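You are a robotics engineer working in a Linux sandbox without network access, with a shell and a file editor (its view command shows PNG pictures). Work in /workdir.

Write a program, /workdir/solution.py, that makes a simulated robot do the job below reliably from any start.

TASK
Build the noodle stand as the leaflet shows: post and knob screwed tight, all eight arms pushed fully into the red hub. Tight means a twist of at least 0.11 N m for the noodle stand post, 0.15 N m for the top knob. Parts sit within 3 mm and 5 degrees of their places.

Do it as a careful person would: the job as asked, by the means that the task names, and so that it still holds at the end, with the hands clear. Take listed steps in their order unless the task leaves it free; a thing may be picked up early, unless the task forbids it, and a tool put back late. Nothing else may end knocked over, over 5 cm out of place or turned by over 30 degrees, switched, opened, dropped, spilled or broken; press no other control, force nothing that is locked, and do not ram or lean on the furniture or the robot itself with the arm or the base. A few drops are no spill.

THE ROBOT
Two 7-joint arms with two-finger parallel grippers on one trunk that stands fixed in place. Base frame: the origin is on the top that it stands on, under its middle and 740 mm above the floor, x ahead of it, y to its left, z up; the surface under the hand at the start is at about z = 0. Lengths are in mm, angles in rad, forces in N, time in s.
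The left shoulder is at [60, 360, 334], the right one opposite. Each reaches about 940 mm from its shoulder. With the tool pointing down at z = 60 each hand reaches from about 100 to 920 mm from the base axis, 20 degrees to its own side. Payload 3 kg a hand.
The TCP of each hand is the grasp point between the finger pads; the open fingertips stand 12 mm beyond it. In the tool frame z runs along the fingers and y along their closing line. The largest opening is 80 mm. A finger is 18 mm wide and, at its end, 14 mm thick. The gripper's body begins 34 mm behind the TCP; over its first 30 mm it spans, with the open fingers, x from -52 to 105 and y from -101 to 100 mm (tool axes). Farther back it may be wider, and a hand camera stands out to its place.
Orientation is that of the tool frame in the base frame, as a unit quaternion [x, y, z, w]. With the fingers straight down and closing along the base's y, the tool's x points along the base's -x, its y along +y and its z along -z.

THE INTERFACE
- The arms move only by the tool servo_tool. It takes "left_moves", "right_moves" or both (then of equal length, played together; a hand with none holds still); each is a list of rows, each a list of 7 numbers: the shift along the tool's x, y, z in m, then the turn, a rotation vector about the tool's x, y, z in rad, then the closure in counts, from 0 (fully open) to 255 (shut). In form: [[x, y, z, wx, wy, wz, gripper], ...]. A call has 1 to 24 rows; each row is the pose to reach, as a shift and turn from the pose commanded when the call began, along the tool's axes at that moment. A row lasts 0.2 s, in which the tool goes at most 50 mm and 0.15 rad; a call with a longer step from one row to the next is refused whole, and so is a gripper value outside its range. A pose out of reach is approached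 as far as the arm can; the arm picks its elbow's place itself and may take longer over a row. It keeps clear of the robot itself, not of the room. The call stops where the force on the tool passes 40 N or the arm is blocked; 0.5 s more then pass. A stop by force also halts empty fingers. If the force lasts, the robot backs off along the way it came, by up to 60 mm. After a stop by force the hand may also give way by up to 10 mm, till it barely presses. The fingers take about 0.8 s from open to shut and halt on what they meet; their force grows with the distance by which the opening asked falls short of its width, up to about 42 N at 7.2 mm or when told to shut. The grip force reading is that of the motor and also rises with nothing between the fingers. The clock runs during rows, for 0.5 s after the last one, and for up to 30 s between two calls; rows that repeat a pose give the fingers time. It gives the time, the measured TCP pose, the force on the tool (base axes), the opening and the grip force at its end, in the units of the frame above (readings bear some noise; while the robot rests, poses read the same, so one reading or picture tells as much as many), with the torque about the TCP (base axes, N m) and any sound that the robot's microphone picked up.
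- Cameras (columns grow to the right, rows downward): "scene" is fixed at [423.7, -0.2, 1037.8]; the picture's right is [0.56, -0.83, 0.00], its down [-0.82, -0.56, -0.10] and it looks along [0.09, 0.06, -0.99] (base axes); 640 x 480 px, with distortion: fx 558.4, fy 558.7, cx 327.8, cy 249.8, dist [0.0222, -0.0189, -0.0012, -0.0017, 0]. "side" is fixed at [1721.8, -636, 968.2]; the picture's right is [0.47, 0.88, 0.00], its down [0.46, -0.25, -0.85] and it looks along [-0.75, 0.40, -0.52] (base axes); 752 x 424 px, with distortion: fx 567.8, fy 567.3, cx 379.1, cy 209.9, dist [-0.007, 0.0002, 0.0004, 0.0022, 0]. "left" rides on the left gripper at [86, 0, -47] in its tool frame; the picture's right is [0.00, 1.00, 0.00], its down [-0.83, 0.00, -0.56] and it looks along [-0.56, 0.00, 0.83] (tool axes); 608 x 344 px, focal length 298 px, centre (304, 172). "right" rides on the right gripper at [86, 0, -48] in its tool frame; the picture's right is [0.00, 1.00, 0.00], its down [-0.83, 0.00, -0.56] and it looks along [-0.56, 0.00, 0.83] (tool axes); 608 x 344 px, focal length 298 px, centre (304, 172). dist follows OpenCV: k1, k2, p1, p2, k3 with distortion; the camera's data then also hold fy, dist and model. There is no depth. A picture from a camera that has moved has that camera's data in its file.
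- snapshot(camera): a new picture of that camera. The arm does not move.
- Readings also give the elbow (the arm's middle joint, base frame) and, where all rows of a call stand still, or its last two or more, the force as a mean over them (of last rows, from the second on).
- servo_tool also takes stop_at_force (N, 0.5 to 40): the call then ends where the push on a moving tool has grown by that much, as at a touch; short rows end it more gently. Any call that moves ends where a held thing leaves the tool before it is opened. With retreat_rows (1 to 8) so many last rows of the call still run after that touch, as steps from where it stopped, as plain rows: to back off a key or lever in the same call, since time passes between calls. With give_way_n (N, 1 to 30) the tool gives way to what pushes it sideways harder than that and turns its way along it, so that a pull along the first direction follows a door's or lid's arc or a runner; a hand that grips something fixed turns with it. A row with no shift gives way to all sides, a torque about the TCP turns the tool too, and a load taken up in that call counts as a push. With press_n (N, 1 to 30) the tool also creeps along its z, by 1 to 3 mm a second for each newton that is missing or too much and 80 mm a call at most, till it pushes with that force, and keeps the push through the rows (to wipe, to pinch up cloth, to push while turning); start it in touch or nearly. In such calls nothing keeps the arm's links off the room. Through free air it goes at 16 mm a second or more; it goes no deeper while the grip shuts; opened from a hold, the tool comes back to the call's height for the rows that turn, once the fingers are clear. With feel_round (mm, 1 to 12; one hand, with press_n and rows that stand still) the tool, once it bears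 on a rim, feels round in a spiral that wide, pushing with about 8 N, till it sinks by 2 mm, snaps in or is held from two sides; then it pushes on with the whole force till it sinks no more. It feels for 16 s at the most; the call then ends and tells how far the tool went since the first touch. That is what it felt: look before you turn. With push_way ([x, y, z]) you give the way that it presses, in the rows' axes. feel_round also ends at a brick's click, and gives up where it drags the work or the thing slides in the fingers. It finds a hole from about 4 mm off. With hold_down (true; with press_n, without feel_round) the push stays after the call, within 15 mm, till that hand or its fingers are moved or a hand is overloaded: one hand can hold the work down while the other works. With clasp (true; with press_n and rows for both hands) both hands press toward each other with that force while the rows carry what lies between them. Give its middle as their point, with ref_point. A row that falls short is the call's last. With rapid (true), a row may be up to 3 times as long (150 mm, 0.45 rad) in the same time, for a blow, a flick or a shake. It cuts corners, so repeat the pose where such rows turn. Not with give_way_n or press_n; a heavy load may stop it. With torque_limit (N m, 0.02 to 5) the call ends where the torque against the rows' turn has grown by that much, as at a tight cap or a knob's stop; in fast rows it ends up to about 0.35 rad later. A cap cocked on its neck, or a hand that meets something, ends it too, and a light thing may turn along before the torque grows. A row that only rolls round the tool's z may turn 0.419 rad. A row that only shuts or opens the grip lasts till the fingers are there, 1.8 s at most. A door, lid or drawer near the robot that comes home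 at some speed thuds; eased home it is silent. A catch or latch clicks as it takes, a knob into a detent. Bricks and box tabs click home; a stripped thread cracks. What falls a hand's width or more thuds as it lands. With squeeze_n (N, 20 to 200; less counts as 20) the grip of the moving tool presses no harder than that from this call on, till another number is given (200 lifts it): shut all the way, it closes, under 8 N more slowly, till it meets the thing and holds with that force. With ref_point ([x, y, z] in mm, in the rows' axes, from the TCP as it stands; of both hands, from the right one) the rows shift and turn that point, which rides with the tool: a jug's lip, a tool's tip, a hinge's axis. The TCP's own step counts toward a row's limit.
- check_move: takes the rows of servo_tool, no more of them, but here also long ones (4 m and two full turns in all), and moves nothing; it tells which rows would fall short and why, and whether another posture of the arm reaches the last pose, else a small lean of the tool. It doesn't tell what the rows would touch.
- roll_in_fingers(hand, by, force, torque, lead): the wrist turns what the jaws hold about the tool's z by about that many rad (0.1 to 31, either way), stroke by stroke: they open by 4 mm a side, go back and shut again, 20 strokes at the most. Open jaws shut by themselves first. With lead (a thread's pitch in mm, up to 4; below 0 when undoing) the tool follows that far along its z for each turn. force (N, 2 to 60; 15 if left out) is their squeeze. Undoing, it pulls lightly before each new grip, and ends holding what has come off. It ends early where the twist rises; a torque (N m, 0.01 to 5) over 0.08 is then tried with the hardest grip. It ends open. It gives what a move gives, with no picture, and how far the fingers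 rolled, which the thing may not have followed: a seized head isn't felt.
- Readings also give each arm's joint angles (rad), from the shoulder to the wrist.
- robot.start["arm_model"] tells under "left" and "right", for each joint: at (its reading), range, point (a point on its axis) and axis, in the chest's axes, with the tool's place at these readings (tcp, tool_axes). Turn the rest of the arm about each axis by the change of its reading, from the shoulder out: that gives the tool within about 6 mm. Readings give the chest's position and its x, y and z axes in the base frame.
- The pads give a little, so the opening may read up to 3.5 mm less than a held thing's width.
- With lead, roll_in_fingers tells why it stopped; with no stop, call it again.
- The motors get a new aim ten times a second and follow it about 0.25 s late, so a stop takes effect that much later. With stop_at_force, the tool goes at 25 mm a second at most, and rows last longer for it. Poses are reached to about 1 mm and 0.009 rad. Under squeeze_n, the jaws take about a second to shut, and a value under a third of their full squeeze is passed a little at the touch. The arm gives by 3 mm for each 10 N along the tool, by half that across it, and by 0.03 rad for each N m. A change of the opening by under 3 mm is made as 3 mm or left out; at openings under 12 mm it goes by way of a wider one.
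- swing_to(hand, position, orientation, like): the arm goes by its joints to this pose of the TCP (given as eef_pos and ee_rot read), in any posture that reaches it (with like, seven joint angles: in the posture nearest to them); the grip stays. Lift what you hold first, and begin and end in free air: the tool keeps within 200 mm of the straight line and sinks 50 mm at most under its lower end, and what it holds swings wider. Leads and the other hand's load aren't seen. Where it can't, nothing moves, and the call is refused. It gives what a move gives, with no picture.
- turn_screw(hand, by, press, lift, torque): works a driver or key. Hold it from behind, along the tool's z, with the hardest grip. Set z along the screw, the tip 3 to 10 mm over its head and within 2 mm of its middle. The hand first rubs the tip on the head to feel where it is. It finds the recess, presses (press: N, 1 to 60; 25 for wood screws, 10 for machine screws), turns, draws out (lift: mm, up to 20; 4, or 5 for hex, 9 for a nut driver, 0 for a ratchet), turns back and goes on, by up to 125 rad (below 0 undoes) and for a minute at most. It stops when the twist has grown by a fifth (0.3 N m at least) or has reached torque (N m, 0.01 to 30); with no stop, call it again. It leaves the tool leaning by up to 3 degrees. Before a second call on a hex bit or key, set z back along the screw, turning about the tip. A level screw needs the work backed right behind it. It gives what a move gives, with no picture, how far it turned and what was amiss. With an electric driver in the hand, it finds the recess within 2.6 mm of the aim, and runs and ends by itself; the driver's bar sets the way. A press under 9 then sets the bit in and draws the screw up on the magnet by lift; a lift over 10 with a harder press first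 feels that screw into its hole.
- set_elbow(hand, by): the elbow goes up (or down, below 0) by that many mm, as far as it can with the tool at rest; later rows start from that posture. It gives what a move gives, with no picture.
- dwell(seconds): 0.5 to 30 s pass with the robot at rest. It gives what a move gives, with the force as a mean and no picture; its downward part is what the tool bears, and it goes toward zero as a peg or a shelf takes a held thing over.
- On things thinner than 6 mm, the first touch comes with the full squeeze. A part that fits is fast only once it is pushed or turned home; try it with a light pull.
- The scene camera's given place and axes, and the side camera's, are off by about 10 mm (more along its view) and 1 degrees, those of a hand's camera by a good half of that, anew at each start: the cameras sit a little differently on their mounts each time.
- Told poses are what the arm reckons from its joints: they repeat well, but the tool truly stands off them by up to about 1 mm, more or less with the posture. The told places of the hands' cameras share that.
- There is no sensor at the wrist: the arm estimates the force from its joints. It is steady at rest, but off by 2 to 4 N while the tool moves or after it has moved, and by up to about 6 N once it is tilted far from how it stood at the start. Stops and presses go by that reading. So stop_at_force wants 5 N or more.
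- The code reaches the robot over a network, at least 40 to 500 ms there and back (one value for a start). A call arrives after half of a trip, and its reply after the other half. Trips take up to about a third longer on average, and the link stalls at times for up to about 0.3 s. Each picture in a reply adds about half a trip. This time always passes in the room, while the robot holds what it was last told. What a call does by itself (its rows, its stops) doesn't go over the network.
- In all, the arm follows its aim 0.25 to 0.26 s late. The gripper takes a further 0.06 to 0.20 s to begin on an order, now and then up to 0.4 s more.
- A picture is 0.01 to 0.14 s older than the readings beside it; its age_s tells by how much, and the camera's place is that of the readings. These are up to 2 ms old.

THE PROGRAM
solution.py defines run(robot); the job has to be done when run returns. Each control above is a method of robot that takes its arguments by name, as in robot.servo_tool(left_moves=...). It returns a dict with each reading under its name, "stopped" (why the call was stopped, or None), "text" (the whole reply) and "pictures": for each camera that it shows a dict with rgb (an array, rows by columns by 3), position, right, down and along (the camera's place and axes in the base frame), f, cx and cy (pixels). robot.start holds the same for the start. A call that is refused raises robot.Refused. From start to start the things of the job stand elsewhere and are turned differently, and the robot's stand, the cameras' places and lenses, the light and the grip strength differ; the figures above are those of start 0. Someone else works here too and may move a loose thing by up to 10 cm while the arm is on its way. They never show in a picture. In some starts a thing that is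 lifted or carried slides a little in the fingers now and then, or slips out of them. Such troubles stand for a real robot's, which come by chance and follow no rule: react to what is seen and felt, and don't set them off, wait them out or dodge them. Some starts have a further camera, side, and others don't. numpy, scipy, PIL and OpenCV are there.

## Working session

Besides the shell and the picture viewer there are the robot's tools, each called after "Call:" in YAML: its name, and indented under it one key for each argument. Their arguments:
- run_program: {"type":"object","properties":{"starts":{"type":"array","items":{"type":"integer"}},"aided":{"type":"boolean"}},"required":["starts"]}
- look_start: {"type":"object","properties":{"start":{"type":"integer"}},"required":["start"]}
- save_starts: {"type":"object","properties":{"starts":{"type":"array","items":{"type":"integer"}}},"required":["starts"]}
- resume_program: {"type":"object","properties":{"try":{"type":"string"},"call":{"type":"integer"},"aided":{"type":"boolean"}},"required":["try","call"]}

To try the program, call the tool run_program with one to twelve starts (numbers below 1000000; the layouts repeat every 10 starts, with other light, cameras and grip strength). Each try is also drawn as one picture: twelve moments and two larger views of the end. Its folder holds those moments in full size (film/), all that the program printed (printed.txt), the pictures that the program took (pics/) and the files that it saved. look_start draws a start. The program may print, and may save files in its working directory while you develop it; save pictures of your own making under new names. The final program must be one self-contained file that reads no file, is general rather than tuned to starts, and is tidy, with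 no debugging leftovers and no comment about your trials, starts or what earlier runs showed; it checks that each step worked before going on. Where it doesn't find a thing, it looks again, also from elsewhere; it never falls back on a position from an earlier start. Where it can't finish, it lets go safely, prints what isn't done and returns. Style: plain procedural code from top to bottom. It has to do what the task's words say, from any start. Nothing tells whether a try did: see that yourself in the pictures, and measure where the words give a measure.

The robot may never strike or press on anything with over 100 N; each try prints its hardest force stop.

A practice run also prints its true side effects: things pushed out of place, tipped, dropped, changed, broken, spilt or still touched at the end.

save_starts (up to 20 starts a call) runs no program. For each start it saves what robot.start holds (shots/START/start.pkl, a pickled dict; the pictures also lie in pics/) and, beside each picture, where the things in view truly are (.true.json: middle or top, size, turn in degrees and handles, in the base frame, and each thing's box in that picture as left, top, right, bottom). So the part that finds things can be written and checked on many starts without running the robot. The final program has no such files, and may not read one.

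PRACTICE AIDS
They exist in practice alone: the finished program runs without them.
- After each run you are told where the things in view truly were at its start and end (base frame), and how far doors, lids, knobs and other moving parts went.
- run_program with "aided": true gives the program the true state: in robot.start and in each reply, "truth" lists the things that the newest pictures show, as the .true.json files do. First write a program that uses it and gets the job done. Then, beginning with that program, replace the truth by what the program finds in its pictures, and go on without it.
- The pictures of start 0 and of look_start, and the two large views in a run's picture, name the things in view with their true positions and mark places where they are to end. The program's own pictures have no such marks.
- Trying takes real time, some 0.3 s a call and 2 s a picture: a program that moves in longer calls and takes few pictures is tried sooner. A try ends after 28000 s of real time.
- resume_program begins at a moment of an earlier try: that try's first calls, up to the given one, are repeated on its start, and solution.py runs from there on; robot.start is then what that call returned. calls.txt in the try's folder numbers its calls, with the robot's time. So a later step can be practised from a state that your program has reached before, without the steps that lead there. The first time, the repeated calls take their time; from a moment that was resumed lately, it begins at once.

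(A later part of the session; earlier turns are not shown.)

```bash
cd /workdir && ls && wc -l src/*.py && diff -r src_bak6 src | head -200
```

```text
__pycache__
build.py
c1.py
c10.py
c9.py
ctx.sh
edit.py
exp
final_v1.py
final_v2.py
forces.py
ik.py
lg.sh
lib0.py
lib1.py
m1.py
m2.py
m3.py
m4.py
mont.py
off.py
pics
res.sh
runs
shots
sm.sh
solution.py
src
src_bak1
src_bak2
src_bak3
src_bak4
src_bak5
src_bak6
start0
t1.py
t10.py
t11.py
t12.py
t13.py
t14.py
t15.py
t16.py
t17.py
t18.py
t19.py
t2.py
t20.py
t21.py
t22.py
t23.py
t24.py
t25.py
t26.py
t27.py
t3.py
t4.py
t5.py
t6.py
t7.py
t8.py
t9.py
tab.py
tw.sh
v
vis0.py
x4.npy
  113 src/a_base.py
  244 src/b_vision.py
  256 src/c_motion.py
  335 src/d_pick.py
  129 src/dev.py
  246 src/e_post.py
  262 src/f_arms.py
   93 src/g_main.py
 1678 total
diff -r src_bak6/b_vision.py src/b_vision.py
16c16
<     "knob": [rings((-19, 11), (-3, 11)), rings((-3, 11), (0, 14.5), (2, 16), (10, 16), (13, 15.2), (19, 8.5))],
---
>     "knob": [rings((-19, 11), (-3, 11)), rings((-3, 11), (1, 16), (12.6, 16), (18.7, 8))],
diff -r src_bak6/d_pick.py src/d_pick.py
106a107,110
> # For a lying part: where along it to grip, the opening for it and its radius.
> LYING_GRIPS = {"arm": (-36, 28, 6), "post": (0, 46, 13), "knob": (-14, 48, 15)}
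> 
> 
110,111c114,115
<     if part.kind in ("arm", "post"):
<         along, width = (-36, 28) if part.kind == "arm" else (0, 46)
---
>     if is_lying(part):
>         along, width, radius = LYING_GRIPS[part.kind]
115c119
<         ground = 0.0 if p[2] < (10.5 if part.kind == "arm" else 17.5) else BOARD_TOP
---
>         ground = 0.0 if p[2] < radius + BOARD_TOP / 2 else BOARD_TOP
197c201,204
<     """Measures how a part now lies in the fingers: it may have slid along the pads or tipped between them."""
---
>     """Measures how a part now lies in the fingers: it may have tipped between them or slid along the pads.
> 
>     The fingers hide so much of the knob that a slide would pass for a tip; being short, it hardly tips.
>     """
200,203c207,213
<     for tip in (0, 4, -4, 8, -8, 13, -13):
<         guess = from_frame(held, np.zeros(3), turn_by((0, tip * DEG, 0)))
<         seen = fit(guess, views, (4, sideways, 4), (0.02, 0.1, 0.02), (14, 10, 7, 5, 3, 2, 2))
<         best = seen if best is None or seen.score > best.score + 0.03 else best
---
>     tips, turn = ((0,), 0.03) if held.kind == "knob" else ((0, 4, -4, 8, -8, 13, -13), 0.1)
>     give = 8 if held.kind in ("hub", "knob") else 4
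>     slides = [reach * np.array([math.cos(a), 0, math.sin(a)]) for reach in (5, 10) for a in np.arange(8) * 45 * DEG]
>     for tip, slide in [(tip, np.zeros(3)) for tip in tips] + [(0, slide) for slide in slides]:
>         guess = from_frame(held, slide, turn_by((0, tip * DEG, 0)))
>         seen = fit(guess, views, (give, sideways, give), (0.02, turn, 0.02), (14, 10, 7, 5, 3, 2, 2))
>         best = seen if best is None or seen.score > best.score + (0.03 if tip else 0.1) else best
270c280
<     taker = OTHER[giver]
---
>     taker, held = OTHER[giver], bot.held[giver]
274,275c284,288
<     swing(giver, MEETING + 100 * way, pointing_down(0))
<     move(giver, MEETING, axes(-way, ahead))
---
>     if held.kind == "knob" and is_lying(held):
>         swing(giver, MEETING, pointing_down(azimuth_of(way)))
>     else:
>         swing(giver, MEETING + 100 * way, pointing_down(0))
>         move(giver, MEETING, axes(-way, ahead))
286c299
<     swing(taker, p - 200 * way, pointing_down(0 if bot.held[giver].kind == "arm" else azimuth_of(-way)))
---
>     swing(taker, p - 200 * way, pointing_down(0 if held.kind == "arm" else azimuth_of(-way)))
298c311
<     see_held(taker)
---
>     check_grip(taker, part.kind)
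```

```bash
cd /workdir && cat src/a_base.py src/c_motion.py
```

```text
"""Builds the noodle stand in the leaflet's order: post, hub, knob, a cross of four arms, the other four.

Lengths are in mm and angles in rad. A pose is a place p and a matrix R whose columns are its axes.
A part is a pose with a kind; its z axis points to the stud (post), the head (knob) or the tenon (arm).
"""
import math
from types import SimpleNamespace

import cv2
import numpy as np
from scipy.ndimage import gaussian_filter1d, map_coordinates
from scipy.spatial.transform import Rotation

UP = np.array([0.0, 0.0, 1.0])
HANDS = ("left", "right")
OTHER = {"left": "right", "right": "left"}
SIDE = {"left": 1, "right": -1}
DEG = math.pi / 180

# Measures of the parts.
BOARD_TOP, BOSS_TOP, FOOT_STUD_TOP = 9.0, 26.0, 40.0
POST_HALF, POST_STUD = 80.0, 40.0
HUB_HALF, HUB_FACE = 13.0, 29.0
KNOB_HALF = 19.0
ARM_HALF, TENON = 84.0, 18.0
POST_TOP = BOSS_TOP + 2 * POST_HALF
HUB_MIDDLE = POST_TOP + HUB_HALF
KNOB_MIDDLE = HUB_MIDDLE + HUB_HALF + KNOB_HALF
KNOB_HEAD = KNOB_MIDDLE + 6
SEAT = HUB_FACE - TENON
TIGHT = {"post": 0.11, "knob": 0.15}

# Measures of the hand.
CAMERA_IN_TOOL = np.array([86.0, 0.0, -47.0])
CAMERA_LEAN = 34.2 * DEG
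PALM = 34.0
CLEAR_Z = 320.0
SHOULDER = {hand: np.array([60.0, 360.0 * SIDE[hand], 334.0]) for hand in HANDS}
MEETING = np.array([450.0, 0.0, 390.0])
STILL = (0, 0, 0, 0, 0, 0)

# The robot, its last readings and what has been found out about it and about the table.
bot = SimpleNamespace()


class Setback(Exception):
    """A step did not work out and may be tried again."""


# ---------------------------------------------------------------- geometry

def unit(v):
    return np.asarray(v, float) / np.linalg.norm(v)


def wrap(angle, period=2 * math.pi):
    return (angle + period / 2) % period - period / 2


def toward(azimuth):
    return np.array([math.cos(azimuth), math.sin(azimuth), 0.0])


def azimuth_of(v):
    return math.atan2(v[1], v[0])


def flat(v):
    return np.array([v[0], v[1], 0.0])


def turn_by(rotvec):
    return Rotation.from_rotvec(rotvec).as_matrix()


def turn_of(R):
    return Rotation.from_matrix(R).as_rotvec()


def turn_between(a, b):
    """The shortest rotation vector that takes the unit vector a to b."""
    axis = np.cross(a, b)
    sine = np.linalg.norm(axis)
    return axis * math.atan2(sine, a @ b) / max(sine, 1e-9)


def axes(z, x):
    """Axes with the given z, and x as near to the given one as may be."""
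    z = unit(z)
    x = unit(x - z * (x @ z))
    return np.column_stack([x, np.cross(z, x), z])


def pointing_down(azimuth):
    """The tool's axes with the fingers down and the camera's side toward the azimuth."""
    return axes(-UP, toward(azimuth))


def make_part(kind, p, R):
    return SimpleNamespace(kind=kind, p=np.array(p, float), R=R, score=0.0)


def point_on(part, height):
    return part.p + part.R[:, 2] * height


def in_frame(part, p, R):
    return make_part(part.kind, R.T @ (part.p - p), R.T @ part.R)


def from_frame(part, p, R):
    return make_part(part.kind, p + R @ part.p, R @ part.R)


# ---------------------------------------------------------------- moving

def note_pose(hand):
    R = Rotation.from_quat(bot.reading[hand + "_ee_rot"]).as_matrix()
    bot.told[hand] = np.array(bot.reading[hand + "_eef_pos"]), R


def pose(hand):
    p, R = bot.told[hand]
    return p + bot.shift[hand], R


def aim(hand):
    """The pose last commanded, from which the next rows count."""
    p, R = bot.aim[hand]
    return p + bot.shift[hand], R


def opening(hand):
    return bot.reading[hand + "_gripper_width"]


def play(hand, rows, **options):
    """Runs rows of shifts (mm) and turns along the tool's axes and tells why they stopped, if they did.

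    The commanded pose is not told. It is reckoned from the rows and drawn toward the readings, which scatter.
    """
    p, R = bot.aim[hand]
    p, R = p + R @ rows[-1][:3], R @ turn_by(rows[-1][3:])
    moves = [[float(v) for v in (*np.divide(row[:3], 1000), *row[3:])] + [bot.closure[hand]] for row in rows]
    bot.reading = bot.robot.servo_tool(**{hand + "_moves": moves}, **options)
    note_pose(hand)
    shift, turn = bot.told[hand][0] - p, turn_of(R.T @ bot.told[hand][1])
    lost = bot.reading["stopped"] or "press_n" in options or np.linalg.norm(shift) + 100 * np.linalg.norm(turn) > 4
    gain = 1.0 if lost else 0.3 if np.any(rows[-1]) else 0.0
    bot.aim[hand] = p + gain * shift, R @ turn_by(gain * turn)
    return bot.reading["stopped"]


def set_opening(hand, width):
    """Takes effect with the hand's next rows."""
    bot.closure[hand] = round(255 * (1 - min(width, 80) / 80))


def grip(hand, width):
    set_opening(hand, width)
    play(hand, [STILL])


def outward(hand, p):
    """The azimuth from the hand's shoulder to a place."""
    return azimuth_of(p - SHOULDER[hand])


def shoulder_distance(hand, p):
    return np.linalg.norm(flat(p - SHOULDER[hand]))


def wrist_middle(hand, p):
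    """The azimuth of the camera's side at which the wrist can roll equally far both ways."""
    return outward(hand, p) + 135 * DEG * SIDE[hand]


def lean_and_roll(hand, p, R):
    lean = turn_between(-UP, R[:, 2])
    middle = wrist_middle(hand, p)
    return lean, middle + wrap(azimuth_of((turn_by(-lean) @ R)[:, 0]) - middle)


def roll_left(hand, way):
    """How far the wrist can still roll clockwise (way 1) or back (way -1)."""
    low, high = bot.robot.start["arm_model"][hand]["range"][6]
    angle = bot.reading[hand + "_joint angles"][6]
    return (angle - low if way * SIDE[hand] > 0 else high - angle) - 0.2


def travel(hand, p, R, step=45, **options):
    """Moves in a line, rolling the way that the wrist can, and tells why it stopped, if it did."""
    for _ in range(5):
        p0, R0 = aim(hand)
        (lean0, roll0), (lean1, roll1) = lean_and_roll(hand, p0, R0), lean_and_roll(hand, p, R)
        turn = np.linalg.norm(lean1 - lean0) + abs(roll1 - roll0)
        count = max(1, math.ceil(np.linalg.norm(p - p0) / step), math.ceil(turn / 0.125))
        rows = []
        for share in np.arange(1, min(count, 24) + 1) / count:
            turned = turn_by(lean0 + (lean1 - lean0) * share) @ pointing_down(roll0 + (roll1 - roll0) * share)
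            rows.append((*(R0.T @ (p - p0) * share), *turn_of(R0.T @ turned)))
        stopped = play(hand, rows, **options)
        if stopped or count <= 24:
            break
    return stopped


def miss_of(hand, p, R):
    """How far the tool is from a pose, with a turn counted at 100 mm from the TCP."""
    p0, R0 = pose(hand)
    return np.linalg.norm(p - p0) + 100 * np.linalg.norm(turn_of(R0.T @ R))


def move(hand, p, R=None, within=8.0, step=45):
    R = aim(hand)[1] if R is None else R
    for _ in range(2):
        stopped = travel(hand, p, R, step)
        if stopped:
            raise Setback(f"the {hand} hand was stopped: {stopped}")
        if miss_of(hand, p, R) < within:
            return
        if "out of reach" in bot.reading["text"]:
            break
    raise Setback(f"the {hand} hand does not reach {np.round(p)}")


def can_reach(hand, p, R):
    p0, R0 = aim(hand)
    row = [float(v) for v in (*(R0.T @ (p - p0) / 1000), *turn_of(R0.T @ R))] + [bot.closure[hand]]
    return "fall short" not in bot.robot.check_move(**{hand + "_moves": [row]})["text"]


def swing(hand, p, R):
    """Goes by the joints, which takes out the twist that the arm gathers in straight moves."""
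    roll = lean_and_roll(hand, p, R)[1] - wrist_middle(hand, p)
    reach = (shoulder_distance(hand, p) - 420) / 380
    bend = 1.1 - 1.8 * max(0.0, R[:, 2] @ toward(outward(hand, p)))
    like = [-SIDE[hand] * outward(hand, p), reach - 0.25, 0, 2.35 - 1.3 * reach, 0, bend, SIDE[hand] * roll - 0.785]
    told = p - bot.shift[hand]
    try:
        bot.reading = bot.robot.swing_to(hand=hand, position=told.tolist(), like=like,
                                         orientation=Rotation.from_matrix(R).as_quat().tolist())
    except bot.robot.Refused:
        dbg("swing refused", hand, p, str(sys.exc_info()[1]))
        move(hand, p, R, within=25)
        return
    note_pose(hand)
    bot.aim[hand] = bot.told[hand]
    if miss_of(hand, p, R) > 25:
        raise Setback(f"the {hand} hand does not reach {np.round(p)}")


def rise(hand, z):
    p = aim(hand)[0]
    if p[2] < z - 3:
        too_far = max(0, shoulder_distance(hand, p) - 765)
        move(hand, flat(p) + z * UP - too_far * toward(outward(hand, p)), within=25)


def go_over(hand, p, R, z=CLEAR_Z):
    """Moves to a pose by way of a height at which nothing stands."""
    rise(hand, z)
    swing(hand, flat(p) + max(z, p[2]) * UP, R)
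    if p[2] < z:
        move(hand, p, R)


def park(hand):
    place = np.array([430.0, 560.0 * SIDE[hand], CLEAR_Z])
    if np.linalg.norm(pose(hand)[0] - place) > 20:
        go_over(hand, place, pointing_down(SIDE[hand] * 90 * DEG))


def tool_pose_for(held, p, R):
    """The tool's pose that puts a held part at the given pose."""
    turned = R @ held.R.T
    return p - turned @ held.p, turned


# ---------------------------------------------------------------- looking

def finger_hulls(hand, view):
    p, R = pose(hand)
    inner = opening(hand) / 2 + 0.5
    finger = np.array([(x, y, z) for x in (-1, 1) for y, z in ((0, 12), (14, 12), (0, -20), (24, -20))], float)
    finger = finger * (10, 1, 1) + (0, inner, 0)
    return [hull_of(project(view, (finger * (1, side, 1)) @ R.T + p)) for side in (-1, 1)]


def look(hand):
    view = make_view(bot.robot.snapshot(camera=hand)["pictures"][hand])
    bot.told[hand] = tool_pose_for(bot.camera[hand], view.p, view.R)
    view.p += bot.shift[hand]
    view = remounted(view, bot.mount[hand])
    view.hidden = finger_hulls(hand, view)
    return view


def look_from(hand, p, R):
    """A view from the pose, or from as near to it as the arm gets."""
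    if miss_of(hand, p, R) > 8 and travel(hand, p, R):
        raise Setback(f"the {hand} hand was stopped: {bot.reading['stopped']}")
    return look(hand)


def look_pose(point, azimuth, elevation, distance):
    """The tool's pose whose camera faces the point from that azimuth, elevation and distance."""
    def downward(angle):
        return -toward(azimuth) * math.cos(angle) - UP * math.sin(angle)

    R = axes(downward(elevation + CAMERA_LEAN), toward(azimuth))
    return point - downward(elevation) * distance - R @ CAMERA_IN_TOOL, R


def own_side(hand):
    """The azimuth from the foot to the hand's board."""
    return bot.front + SIDE[hand] * 90 * DEG


def mount_and_foot(views, foot):
    """Fits the camera's place on the hand, and the foot's on the table, to all views at once."""
    stiffness = np.diag(1 / np.array([10, 10, 10, 0.02, 0.02, 0.02, 30, 30, 2.0]) ** 2)
    moved = np.zeros(9)
    for reach in (30, 24, 18, 12, 9, 6, 4, 3, 2, 2, 2):
        normal, pull = stiffness.copy(), -stiffness @ moved
        for view in views:
            view = remounted(view, moved[:6])
            points, miss, slope, clear, _ = find_edges(make_part("foot", foot.p + moved[6:], foot.R), view, reach)
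            J = np.hstack([-slope @ view.R, -np.cross(points - view.p, slope) @ view.R, slope])
            weighted = J.T * edge_weights(miss, clear, reach)
            normal += weighted @ J
            pull += weighted @ miss
        moved += np.linalg.solve(normal, pull)
    foot = make_part("foot", foot.p + moved[6:], foot.R)
    foot.score = min(match(foot, remounted(view, moved[:6]))[0] for view in views)
    return moved[:6], foot


def calibrate(hand, foot):
    """Finds how the hand's camera truly sits, from views all round the foot; gives the foot's place."""
    bot.mount[hand], views = np.zeros(6), []
    for turn, elevation, distance, aside in ((0, 58, 270, 0), (70, 66, 260, 60), (0, 76, 230, -50),
                                             (-25, 34, 220, 50), (-80, 62, 240, -60), (-50, 56, 170, 0)):
        azimuth = own_side(hand) + SIDE[hand] * turn * DEG
        p, R = look_pose(foot.p + 10 * UP + aside * toward(azimuth + 90 * DEG), azimuth, elevation * DEG, distance)
        if not views:
            go_over(hand, p, R)
        views.append(look_from(hand, p, R))
        if len(views) == 1:
            foot = nearest(detect("foot", views, 0.4), foot.p, 200)
            foot = make_part("foot", on_level(views[0], project(views[0], foot.p[None]), 0)[0], foot.R)
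    bot.mount[hand], foot = mount_and_foot(views, foot)
    dbg("calibrate", hand, bot.mount[hand][:3], bot.mount[hand][3:] / DEG, foot)
    if foot.score < 0.6:
        raise Setback("the views of the foot do not agree")
    return foot


def nearest(parts, p, within):
    parts = [part for part in parts if np.linalg.norm(flat(part.p - p)) < within]
    if not parts:
        raise Setback(f"nothing like the part is seen near {np.round(p[:2])}")
    return min(parts, key=lambda part: np.linalg.norm(flat(part.p - p)))


def room_view():
    for hand in HANDS:
        park(hand)
    return make_view(bot.robot.snapshot(camera="scene")["pictures"]["scene"])
```

```bash
cd /workdir && cat src/d_pick.py
```

```text
# ---------------------------------------------------------------- finding parts

def foot_in(view):
    feet = detect("foot", [view])
    if not feet:
        raise Setback("the foot is not seen")
    return on_level(view, project(view, feet[0].p[None]), 0)[0]


def survey():
    """Finds the foot and the way the boards face, and sets all cameras right by the foot."""
    view = room_view()
    foot = make_part("foot", foot_in(view), np.eye(3))
    arms = detect("arm", [view])
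    bot.front = wrap(np.angle(sum(np.exp(2j * azimuth_of(arm.R[:, 2])) for arm in arms)) / 2 + 90 * DEG, math.pi)
    if bot.home is None:
        bot.home = foot.p
    for hand in HANDS:
        bot.shift[hand] = np.zeros(3)
        seen = calibrate(hand, foot)
        if hand == "left":
            foot.p = flat(seen.p)
        elif np.linalg.norm(seen.p - foot.p) > 6:
            raise Setback("the hands do not agree on the foot's place")
        bot.shift[hand] = foot.p - seen.p
        park(hand)
    view = room_view()
    bot.room_shift = foot.p - foot_in(view)
    bot.stand, bot.home = foot, bot.home + bot.room_shift
    note_hints(view)
    dbg("survey", bot.front / DEG, bot.stand, bot.shift, bot.room_shift, bot.home)


def note_hints(view):
    """Notes where the room's camera shows things like the parts; far behind the foot there are only prints."""
    for kind in ("post", "hub", "knob", "arm"):
        places = [on_level(view, project(view, part.p[None]), 24)[0] + bot.room_shift
                  for part in detect(kind, [view], 0.45)]
        bot.hints[kind] = [p for p in places if (p - bot.home) @ toward(bot.front) > -260]


def hand_for(p):
    return "left" if (p - bot.stand.p) @ toward(own_side("left")) > 0 else "right"


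def is_doubtful(p):
    """Whether what seems a part may be a print on the leaflet or a piece of the stand."""
    return (p - bot.home) @ toward(bot.front) < -195 or np.linalg.norm(flat(p - bot.stand.p)) < 95


def urgency(p):
    """Orders places: doubtful ones last, tight spots first, then hand by hand from the stand outward."""
    hand = hand_for(p)
    return is_doubtful(p), cramp(hand, p) == 0, SIDE[hand], np.linalg.norm(flat(p - bot.stand.p))


def look_round(hand, p):
    """Two views of a place from a safe height."""
    views = []
    for turn in (-30, 30):
        turn += 8 * bot.variation + (45 if shoulder_distance(hand, p) < 520 else 135)
        place = look_pose(p, outward(hand, p) + SIDE[hand] * turn * DEG, 58 * DEG, 360)
        if not views:
            go_over(hand, *place)
        views.append(look_from(hand, *place))
    return views


def likely_places(kind):
    """Where to look for a part: where it was seen, where the room's camera shows it now, then all round the stand."""
    for anew in (False, True):
        if anew:
            note_hints(room_view())
        bot.hints[kind].sort(key=urgency)
        while bot.hints[kind] and (anew or not is_doubtful(bot.hints[kind][0])):
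            yield bot.hints[kind].pop(0)
    for ahead, aside in ((0, 240), (0, -240), (130, 60), (130, -60), (-130, 100), (-130, -100), (0, 420), (0, -420)):
        yield flat(bot.stand.p) + ahead * toward(bot.front) + aside * toward(own_side("left")) + 20 * UP


def seek(kind):
    """Finds a loose part of the kind; gives the hand for it, the part and the views that show it."""
    for p in likely_places(kind):
        hand = hand_for(p)
        park(OTHER[hand])
        views = look_round(hand, p)
        parts = detect(kind, views) or detect(kind, views[::-1])
        dbg("seek", p, parts)
        if parts:
            part = min(parts, key=lambda one: np.linalg.norm(one.p - p))
            return hand_for(part.p), part, views
    raise Setback(f"no loose {kind} is to be seen")


# ---------------------------------------------------------------- taking parts

def is_lying(part):
    return abs(part.R[2, 2]) < 0.7


def cramp(hand, p):
    """How far the tool has to lean toward the shoulder at a place that lies too near it."""
    return max(0.0, 320 - shoulder_distance(hand, p)) / 3.8 * DEG


# For a lying part: where along it to grip, the opening for it and its radius.
LYING_GRIPS = {"arm": (-36, 28, 6), "post": (0, 46, 13), "knob": (-14, 48, 15)}


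def grip_pose(hand, part):
    """The tool's pose that takes the part from above, and the opening for it."""
    axis = part.R[:, 2]
    if is_lying(part):
        along, width, radius = LYING_GRIPS[part.kind]
        if part.kind == "arm" and cramp(hand, point_on(part, along)) > 0:
            along = 28
        p, R = point_on(part, along), axes(axis * axis[2] - UP, -axis)
        ground = 0.0 if p[2] < radius + BOARD_TOP / 2 else BOARD_TOP
        p[2] = max(p[2], ground + 15 + max(0, bot.shift[hand][2]) + 9 * math.sin(cramp(hand, p)))
    else:
        side = outward(hand, part.p) + math.pi if cramp(hand, part.p) > 0 else bot.front
        if part.kind == "hub":
            p, width = part.p + 3 * UP, 76
            side += wrap(azimuth_of(part.R[:, 0]) - side, 45 * DEG)
        else:
            p, width = part.p + (7 if axis[2] > 0 else 16) * UP, 54
        R = pointing_down(side)
    lean = cramp(hand, p) * np.sign(-R[:, 0] @ toward(outward(hand, p)))
    return p, R @ turn_by((0, lean, 0)), width


def refit(part, views):
    turn = (0.1, 0.1, 0.1) if is_lying(part) else LEVEL if part.kind == "hub" else FIXED
    return fit(part, views, (8, 8, 8), turn, (9, 6, 4, 3, 2, 2))


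def take(hand, part, views):
    """Comes down on a part, checking its place on the way, grips it and lifts it off."""
    for height in (120, 45):
        p, R, width = grip_pose(hand, part)
        set_opening(hand, width)
        if height > 100:
            go_over(hand, p + height * UP, R)
        move(hand, p + height * UP, R)
        views = views[-2:] + [look(hand)]
        part = refit(part, views)
        dbg("take", height, part)
        if part.score < 0.5:
            raise Setback(f"the {part.kind} is no longer where it was")
    p, R, width = grip_pose(hand, part)
    move(hand, p + 24 * UP, R)
    if travel(hand, p, R, step=3, stop_at_force=7) and pose(hand)[0][2] > p[2] + 5:
        raise Setback(f"something lies in the way beside the {part.kind}")
    move(hand, pose(hand)[0] + UP if bot.reading["stopped"] else p, R)
    close_on(hand, part)
    rise(hand, 70)
    see_held(hand)


GRIP_WIDTHS = {"foot": (3, 14), "post": (22, 28), "hub": (54, 60), "knob": (18, 34), "arm": (7.5, 13.5)}


def has_grip(hand, kind):
    least, most = GRIP_WIDTHS[kind]
    return bot.closure[hand] == 255 and least < opening(hand) < most


def check_grip(hand, kind):
    if not has_grip(hand, kind):
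        raise Setback(f"the {hand} hand does not hold the {kind}")


def close_on(hand, part):
    """Shuts the fingers, which draw the part to their middle, and notes its pose in the tool's axes."""
    grip(hand, 0)
    check_grip(hand, part.kind)
    held = in_frame(part, *pose(hand))
    held.p[1] -= point_on(held, -held.p @ held.R[:, 2])[1]
    if part.kind == "arm":
        held.p[1], held.R = 0.0, axes(held.R[:, 2] * (1, 0, 1), held.R[:, 0])
    bot.held[hand] = held


def let_go(hand, width):
    grip(hand, width)
    bot.held[hand] = None


def carried(hand):
    """The held part in the base frame."""
    return from_frame(bot.held[hand], *pose(hand))


def in_tool_axes(view, hand):
    p, R = pose(hand)
    return SimpleNamespace(**{**vars(view), "p": R.T @ (view.p - p), "R": R.T @ view.R})


def held_pose(hand, views, sideways):
    """Measures how a part now lies in the fingers: it may have tipped between them or slid along the pads.

    The fingers hide so much of the knob that a slide would pass for a tip; being short, it hardly tips.
    """
    held, best = bot.held[hand], None
    check_grip(hand, held.kind)
    tips, turn = ((0,), 0.03) if held.kind == "knob" else ((0, 4, -4, 8, -8, 13, -13), 0.1)
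    give = 8 if held.kind in ("hub", "knob") else 4
    slides = [reach * np.array([math.cos(a), 0, math.sin(a)]) for reach in (5, 10) for a in np.arange(8) * 45 * DEG]
    for tip, slide in [(tip, np.zeros(3)) for tip in tips] + [(0, slide) for slide in slides]:
        guess = from_frame(held, slide, turn_by((0, tip * DEG, 0)))
        seen = fit(guess, views, (give, sideways, give), (0.02, turn, 0.02), (14, 10, 7, 5, 3, 2, 2))
        best = seen if best is None or seen.score > best.score + (0.03 if tip else 0.1) else best
        if best.score > 0.7:
            break
    dbg("held", held, "->", best, in_truth(hand))
    return best


def fit_held(hand, views, sideways):
    held = held_pose(hand, views, sideways)
    if held.score < 0.4:
        raise Setback(f"the {held.kind} is not seen in the {hand} hand")
    bot.held[hand] = held


def see_held(hand):
    fit_held(hand, [in_tool_axes(look(hand), hand)], 1)


def carry_pose(hand, p, way, R):
    """The tool's pose, leaned from R no more than need be, with the held part at p and its z along the way."""
    held = bot.held[hand]
    return tool_pose_for(held, p, turn_by(turn_between(R @ held.R[:, 2], way)) @ R @ held.R)


# ---------------------------------------------------------------- from hand to hand

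def withdraw(hand, width, distance=70):
    let_go(hand, width)
    p, R = pose(hand)
    move(hand, p - distance * R[:, 2], within=25)


def see_offered(taker):
    part = fit(carried(OTHER[taker]), [look(taker)], (3, 3, 3), (0.03, 0.03, 0.03))
    dbg("offered", carried(OTHER[taker]), "->", part)
    truth(part.kind)
    check_grip(OTHER[taker], part.kind)
    if part.score < 0.3:
        raise Setback(f"the {part.kind} is not seen between the hands")
    return part


def pass_post(giver):
    """Stands the post upright in the air and takes it by its top with the other hand, the stud against the palm."""
    taker = OTHER[giver]
    middle = bot.stand.p + 30 * toward(own_side(giver)) + 190 * UP
    level = axes(toward(own_side(taker)), -UP)
    rise(giver, 150)
    move(giver, *carry_pose(giver, middle, UP, level))
    see_held(giver)
    move(giver, *carry_pose(giver, middle, UP, level))
    R = pointing_down(own_side(taker))
    set_opening(taker, 50)
    go_over(taker, point_on(carried(giver), POST_HALF + POST_STUD + 30), R, 340)
    post = see_offered(taker)
    R = axes(-post.R[:, 2], R[:, 0])
    top = point_on(post, POST_HALF + POST_STUD - PALM)
    move(taker, top + 8 * post.R[:, 2], R)
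    travel(taker, top - 4 * post.R[:, 2], R, step=1.5, stop_at_force=5)
    close_on(taker, post)
    bot.held[taker].p[2] = POST_HALF + POST_STUD - PALM
    withdraw(giver, 60, 90)
    park(giver)


def pass_across(giver):
    """Passes a part between hands that face each other: an arm goes by its butt end, a knob by its head."""
    taker, held = OTHER[giver], bot.held[giver]
    way, ahead = np.array([0.0, SIDE[giver], 0.0]), toward(0)
    park(taker)
    rise(giver, CLEAR_Z)
    if held.kind == "knob" and is_lying(held):
        swing(giver, MEETING, pointing_down(azimuth_of(way)))
    else:
        swing(giver, MEETING + 100 * way, pointing_down(0))
        move(giver, MEETING, axes(-way, ahead))
    see_held(giver)

    def grip_on(part):
        axis = part.R[:, 2]
        if part.kind == "knob":
            return point_on(part, 8), axes(-axis, -UP)
        return point_on(part, -38), axes(way - axis * (axis @ way), -axis)

    set_opening(taker, 56)
    p, R = grip_on(carried(giver))
    swing(taker, p - 200 * way, pointing_down(0 if held.kind == "arm" else azimuth_of(-way)))
    move(taker, p - 50 * R[:, 2], R)
    part = see_offered(taker)
    p, R = grip_on(part)
    move(taker, p - 25 * R[:, 2], R)
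    move(taker, p, R, within=3, step=10)
    close_on(taker, part)
    withdraw(giver, 56)
    for hand in (giver, taker):
        move(hand, MEETING + 200 * SIDE[hand] * toward(90 * DEG), pointing_down(0), within=25)
    park(giver)
    swing(taker, MEETING + 300 * SIDE[taker] * toward(90 * DEG), pointing_down(SIDE[taker] * 90 * DEG))
    check_grip(taker, part.kind)


def is_ready(held):
    """Whether a part lies in the fingers so that it can be mounted."""
    if held.kind == "arm":
        return held.p[0] < -20 and held.R[0, 2] < -0.9
    return held.kind == "hub" or held.R[2, 2] < -0.6


def fetch(kind):
    """Gets a part of the kind into a hand, gripped so that it can be mounted, and gives that hand."""
    hand = next((hand for hand in HANDS if bot.held[hand]), None)
    if hand is None:
        hand, part, views = seek(kind)
        park(OTHER[hand])
        make_room(hand, part)
        take(hand, part, views)
    if is_ready(bot.held[hand]):
        return hand
    if kind == "post":
        pass_post(hand)
    else:
        pass_across(hand)
    return OTHER[hand]
```

```bash
cd /workdir && cat src/e_post.py src/g_main.py
```

```text
# ---------------------------------------------------------------- watching the stand

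def on_stand(kind, z):
    return make_part(kind, flat(bot.stand.p) + z * UP, np.eye(3))


def offsets(spacing, radius):
    """Level offsets that cover a disc, ring by ring from its middle."""
    yield np.zeros(3)
    for ring in range(1, int(radius / spacing) + 1):
        for n in range(6 * ring):
            yield ring * spacing * toward((n + 0.5) * 60 * DEG / ring)


def see_stand(view, radius=12):
    """Measures the stand by its foot, its foot and post, or its crown, seeking up to radius from where it was."""
    was, best = bot.stand, None
    spacing = 14 * np.linalg.norm(was.p - view.p) / view.f
    turns, give, enough = ((0, 15, -15), LEVEL, 0.55) if was.kind == "crown" else ((0,), FIXED, 0.7)
    for offset in offsets(spacing, radius):
        for turn in turns:
            seen = make_part(was.kind, was.p + offset, turn_by(turn * DEG * UP) @ was.R)
            for reaches in ((14, 9, 6), (4, 3, 2, 2)):
                knob = make_part("knob", flat(seen.p) + KNOB_MIDDLE * UP, np.eye(3))
                shown = covered(view, knob) if "knob" in bot.placed else view
                seen = fit(seen, [shown], (spacing, spacing, 0.3), give, reaches)
            best = seen if best is None or seen.score > best.score else best
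        if best.score > enough:
            break
    dbg("stand", best)
    if best.score < 0.42:
        raise Setback("the stand is not where it was")
    yaw = azimuth_of(was.R[:, 0])
    best.R = axes(UP, toward(yaw + wrap(azimuth_of(best.R[:, 0]) - yaw, 45 * DEG)))
    best.p[2] = was.p[2]
    bot.stand = best


def look_over(hand, turn=90):
    """Looks down on the whole stand from the hand's side and measures it."""
    target = flat(bot.stand.p) + (HUB_MIDDLE if "post" in bot.placed else 120) * UP
    turn = max(turn, (shoulder_distance(hand, target) - 600) / 2)
    azimuth = outward(hand, target) + SIDE[hand] * (turn + 45 + 10 * bot.variation) * DEG
    go_over(hand, *look_pose(target, azimuth, 56 * DEG, 330))
    view = look(hand)
    see_stand(view, 120)
    return view


def height_error(hand, kind, z):
    """How far a part on the stand sits above its place, from two sides; None if it is not there."""
    views = [look_over(hand, turn) for turn in (40, 130)]
    seen = fit(on_stand(kind, z), views, (2, 2, 10), LEVEL if kind == "hub" else FIXED)
    dbg("height", seen, seen.p[2] - z)
    truth(kind)
    return seen.p[2] - z if seen.score > 0.3 else None


def turn_stand(hand, angle):
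    """Turns the stand by its top, clockwise so that no thread loosens, and draws it to where it first stood."""
    top, z = ("knob", KNOB_HEAD) if "knob" in bot.placed else ("foot", FOOT_STUD_TOP + 1)
    angle = min(angle, 110 * DEG)
    set_opening(hand, 70)
    azimuth = outward(hand, bot.stand.p) + SIDE[hand] * 100 * DEG + angle
    go_over(hand, flat(bot.stand.p) + max(z + 30, 150) * UP, pointing_down(azimuth))
    see_stand(look(hand))
    move(hand, flat(bot.stand.p) + z * UP)
    grip(hand, 0)
    check_grip(hand, top)
    back = np.clip(flat(bot.home - bot.stand.p), -100, 100)
    x, y, _ = back @ aim(hand)[1]
    shares = np.linspace(0, 1, math.ceil(max(angle / 0.1, np.linalg.norm(back) / 7, 1)) + 1)
    stopped = play(hand, [(x * s, y * s, -1.5, 0, 0, angle * s) for s in shares] + [(x, y, 0, 0, 0, angle)] * 2)
    grip(hand, 70)
    bot.stand.p[:2], bot.stand.R = pose(hand)[0][:2], turn_by(-angle * UP) @ bot.stand.R
    if stopped:
        bot.home = bot.stand.p.copy()
    rise(hand, CLEAR_Z)


def bring_back():
    """If someone has moved the stand, a free hand draws it back to where both hands reach it well."""
    distances = {hand: shoulder_distance(hand, bot.stand.p) for hand in HANDS if not bot.held[hand]}
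    hand = min(distances, key=distances.get)
    if np.linalg.norm(flat(bot.home - bot.stand.p)) > 25 and distances[hand] < 770:
        park(OTHER[hand])
        turn_stand(hand, 0.0)
        park(hand)


# ---------------------------------------------------------------- post, hub and knob

def turn_about(hand, point, angle, step, **options):
    """Turns the tool clockwise about the vertical through a point and tells why it stopped, if it did."""
    p, R = aim(hand)
    count = math.ceil(abs(angle) / step - 1e-6)
    turns = [-UP * angle * (n + 1) / count for n in range(count)]
    rows = [(*(R.T @ (turn_by(turn) - np.eye(3)) @ (p - point)), *(R.T @ turn)) for turn in turns]
    return play(hand, rows, **options)


def downward(hand, force):
    """The options with which a leaning tool presses straight down."""
    return {"press_n": force, "push_way": (aim(hand)[1].T @ -UP).tolist()}


def lower_onto(hand, half, stud_top):
    """Slides the held part, whose bottom lies half below its middle, a little way over the stud."""
    kind = bot.held[hand].kind
    R = pointing_down(own_side(hand) if kind == "hub" else wrist_middle(hand, bot.stand.p) + 140 * DEG)

    def over(height, offset=np.zeros(3)):
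        return carry_pose(hand, flat(bot.stand.p + offset) + (stud_top + half + height) * UP, UP, R)

    def see_below():
        view = look(hand)
        view.hidden += hulls_of(carried(hand), view)
        see_stand(view, 30)

    go_over(hand, *over(25), z=over(25)[0][2])
    see_below()
    gripped = bot.held[hand]
    for offset in [np.zeros(3), *offsets(1.2, 2.5)]:
        bot.held[hand] = gripped
        see_held(hand)
        move(hand, *over(8, offset))
        see_below()
        move(hand, *over(2.5, offset))
        play(hand, [STILL] * 12, **downward(hand, 6))
        check_grip(hand, kind)
        bottom = point_on(carried(hand), -half)
        dbg("peck", offset, bottom - flat(bot.stand.p))
        if bottom[2] < stud_top - 3.2:
            return
        rise(hand, over(14)[0][2])
    raise Setback(f"the {kind} does not go over the stud")


def level_tool(hand):
    return pointing_down(azimuth_of(aim(hand)[1][:, 0]))


def roll(hand, angle, step, **options):
    count = min(24, math.ceil(abs(angle) / step))
    return play(hand, [(0, 0, 0, 0, 0, angle * (n + 1) / count) for n in range(count)], **options)


def let_go_of_twist(hand):
    """Opens the fingers and gives the twist that they bore; the arm rests, so its reading's error drops out."""
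    twist = bot.reading[hand + "_wrist_torque"][2]
    let_go(hand, opening(hand) + 12)
    return twist - bot.reading[hand + "_wrist_torque"][2]


def start_thread(hand):
    """Turns the held part onto its stud and lets go; gives the height at which to grip it again."""
    kind = bot.held[hand].kind
    for _ in range(2):
        turn_about(hand, from_frame(bot.held[hand], *aim(hand)).p, min(2.8, roll_left(hand, 1)), 0.14,
                   **downward(hand, 6))
    bot.stand.p[:2] = carried(hand).p[:2]
    dbg("started", carried(hand))
    let_go_of_twist(hand)
    bot.placed.add(kind)
    return pose(hand)[0][2] + 1.5


def screw_home(hand, kind, z, lowest):
    """Turns a part, stroke by stroke, till it bears a tight thread's twist by more than the readings scatter.

    Each stroke ends slowly and with a firm push, which keeps the foot from turning along. The palm gives that push
    on the post's stud. On the knob only the pads give it, and they would work off it if they slipped for long.
    """
    twists, idle_forces = [], []
    for _ in range(24):
        move(hand, flat(bot.stand.p) + (z + 14) * UP, level_tool(hand), within=15)
        roll(hand, -min(1.2 if twists else 6, roll_left(hand, -1)), 0.35)
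        idle_forces.append(bot.reading[hand + "_contact_force"][2])
        move(hand, flat(bot.stand.p) + z * UP, level_tool(hand))
        grip(hand, 0)
        check_grip(hand, kind)
        pushes = (9, 14) if kind == "post" else (2, bot.reading[hand + "_finger_force"] / 5)
        light, firm = np.clip(np.add(pushes, np.mean(idle_forces)), 1, 30).tolist()
        if not twists:
            roll(hand, roll_left(hand, 1) - 0.3, 0.2, press_n=light, torque_limit=0.4)
            check_grip(hand, kind)
        roll(hand, 0.27, 0.045, press_n=firm)
        check_grip(hand, kind)
        z = max(lowest, z - 1.0, pose(hand)[0][2] + 0.5)
        twist = let_go_of_twist(hand)
        twists = twists[-5:] + [twist] if twist > 0.07 else []
        dbg("twist", twist, z, firm)
        if len(twists) >= 3 and np.mean(twists) > TIGHT[kind] + 0.06 / math.sqrt(len(twists)):
            rise(hand, CLEAR_Z)
            return
    raise Setback(f"the {kind} does not get tight")


def screw_on(kind, half, middle, stud_top, grip_z):
    """Mounts the post or the knob; one that already sits on its stud is only screwed on."""
    hand = "left"
    error = height_error(hand, kind, middle) if kind in bot.placed else None
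    if error is None:
        bot.placed.discard(kind)
        hand = fetch(kind)
        lower_onto(hand, half, stud_top)
        z = start_thread(hand)
    else:
        z = grip_z + max(error, 0) + 1.5
        set_opening(hand, 60)
        go_over(hand, flat(bot.stand.p) + (z + 4) * UP, pointing_down(wrist_middle(hand, bot.stand.p)))
    screw_home(hand, kind, z, grip_z + 1.5)
    error = height_error(hand, kind, middle)
    if error is None or error > 1.6:
        raise Setback(f"the {kind} is not screwed down")


def mount_post():
    if "post" not in bot.placed:
        bring_back()
    screw_on("post", POST_HALF, BOSS_TOP + POST_HALF, FOOT_STUD_TOP, POST_TOP + POST_STUD - PALM)
    bot.stand.kind = "stand"


def mount_hub():
    hand = "left"
    if "hub" not in bot.placed:
        hand = fetch("hub")
        lower_onto(hand, HUB_HALF, POST_TOP + POST_STUD)
        p, R = aim(hand)
        travel(hand, p + (HUB_MIDDLE + 3 - carried(hand).p[2]) * UP, R, step=4, stop_at_force=7)
        play(hand, [STILL] * 6, **downward(hand, 6))
        let_go(hand, 76)
        bot.placed.add("hub")
        rise(hand, CLEAR_Z)
    error = height_error(hand, "hub", HUB_MIDDLE)
    if error is None:
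        bot.placed.discard("hub")
    if error is None or error > 2.5:
        raise Setback("the hub does not sit on the post")
    bot.stand = on_stand("crown", HUB_MIDDLE)


def mount_knob():
    screw_on("knob", KNOB_HALF, KNOB_MIDDLE, POST_TOP + POST_STUD, KNOB_HEAD)

# ---------------------------------------------------------------- the job

def wake(robot):
    bot.robot, bot.reading = robot, robot.start
    bot.closure, bot.shift, bot.mount, bot.told, bot.aim, bot.camera, bot.held = {}, {}, {}, {}, {}, {}, {}
    bot.stand, bot.home, bot.placed, bot.arms, bot.pushed_again, bot.hints = None, None, set(), {}, set(), {}
    for hand in HANDS:
        bot.closure[hand], bot.shift[hand], bot.mount[hand], bot.held[hand] = 0, np.zeros(3), np.zeros(6), None
        note_pose(hand)
        bot.aim[hand] = bot.told[hand]
        view = make_view(robot.start["pictures"][hand])
        bot.camera[hand] = in_frame(make_part("camera", view.p, view.R), *bot.told[hand])


def clear_hands():
    """Draws both hands back and parks them; only a loose part stays in the fingers."""
    for hand in HANDS:
        if bot.held[hand] and (bot.held[OTHER[hand]] or not has_grip(hand, bot.held[hand].kind)):
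            bot.held[hand] = None
    for hand in sorted(HANDS, key=lambda one: bot.held[one] is None):
        if not bot.held[hand]:
            grip(hand, max(opening(hand) + 14, 30))
        p, R = aim(hand)
        if p[2] < CLEAR_Z - 10 or R[2, 2] > -0.7:
            travel(hand, p - 40 * R[:, 2], R)
    for hand in sorted(HANDS, key=lambda one: -pose(one)[1][2, 2] < 0.9):
        park(hand)


def put_down(hand):
    """Lowers a held part onto the hand's board, or as near to it as it touches down, and lets go."""
    part, R = bot.held[hand], level_tool(hand)
    depth = max((piece @ part.R.T + part.p)[:, 2].max() for piece in SHAPES[part.kind])
    p = flat(bot.stand.p) + 310 * toward(own_side(hand)) + (max(depth, 12) + 10) * UP
    go_over(hand, p + 45 * UP, R)
    travel(hand, p, R, step=3, stop_at_force=5)
    let_go(hand, opening(hand) + 16)


def persist(step):
    """Runs a step till it works out, looking at the stand anew and from other sides after each setback."""
    for attempt, variation in enumerate((0, 1, -1, 2, -2, 0, 1)):
        bot.variation = variation
        try:
            if attempt:
                clear_hands()
            if attempt and bot.stand and step is not leave:
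                (count_arms if "knob" in bot.placed else look_over)("right" if bot.held["left"] else "left")
                clear_hands()
            return step()
        except (Setback, bot.robot.Refused, np.linalg.LinAlgError, cv2.error) as trouble:
            dbg("SETBACK", step.__name__, trouble)
            print(f"setback: {trouble}")
    raise Setback("no attempt worked out")


def mount_arms():
    for _ in range(20):
        if len(bot.arms) < 8:
            persist(mount_arm)
            checkpoint(4 + len(bot.arms))
        elif persist(check_arms):
            return
    raise Setback("the arms do not stay in")


def leave():
    """Ends with both hands empty and clear of the stand."""
    clear_hands()
    for hand in HANDS:
        if bot.held[hand]:
            put_down(hand)
            park(hand)


def run(robot):
    wake(robot)
    undone = ["finding the foot", "post", "hub", "knob", "arms"]
    try:
        for step in (survey, mount_post, mount_hub, mount_knob):
            persist(step)
            undone.pop(0)
            checkpoint(5 - len(undone))
        mount_arms()
        print("the stand is built")
    except Setback:
        print(f"not done: {', '.join(undone)} ({len(bot.arms)} of 8 arms are in)")
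    try:
        persist(leave)
    except Setback:
        print("not done: clearing the hands")
    checkpoint(13)
```

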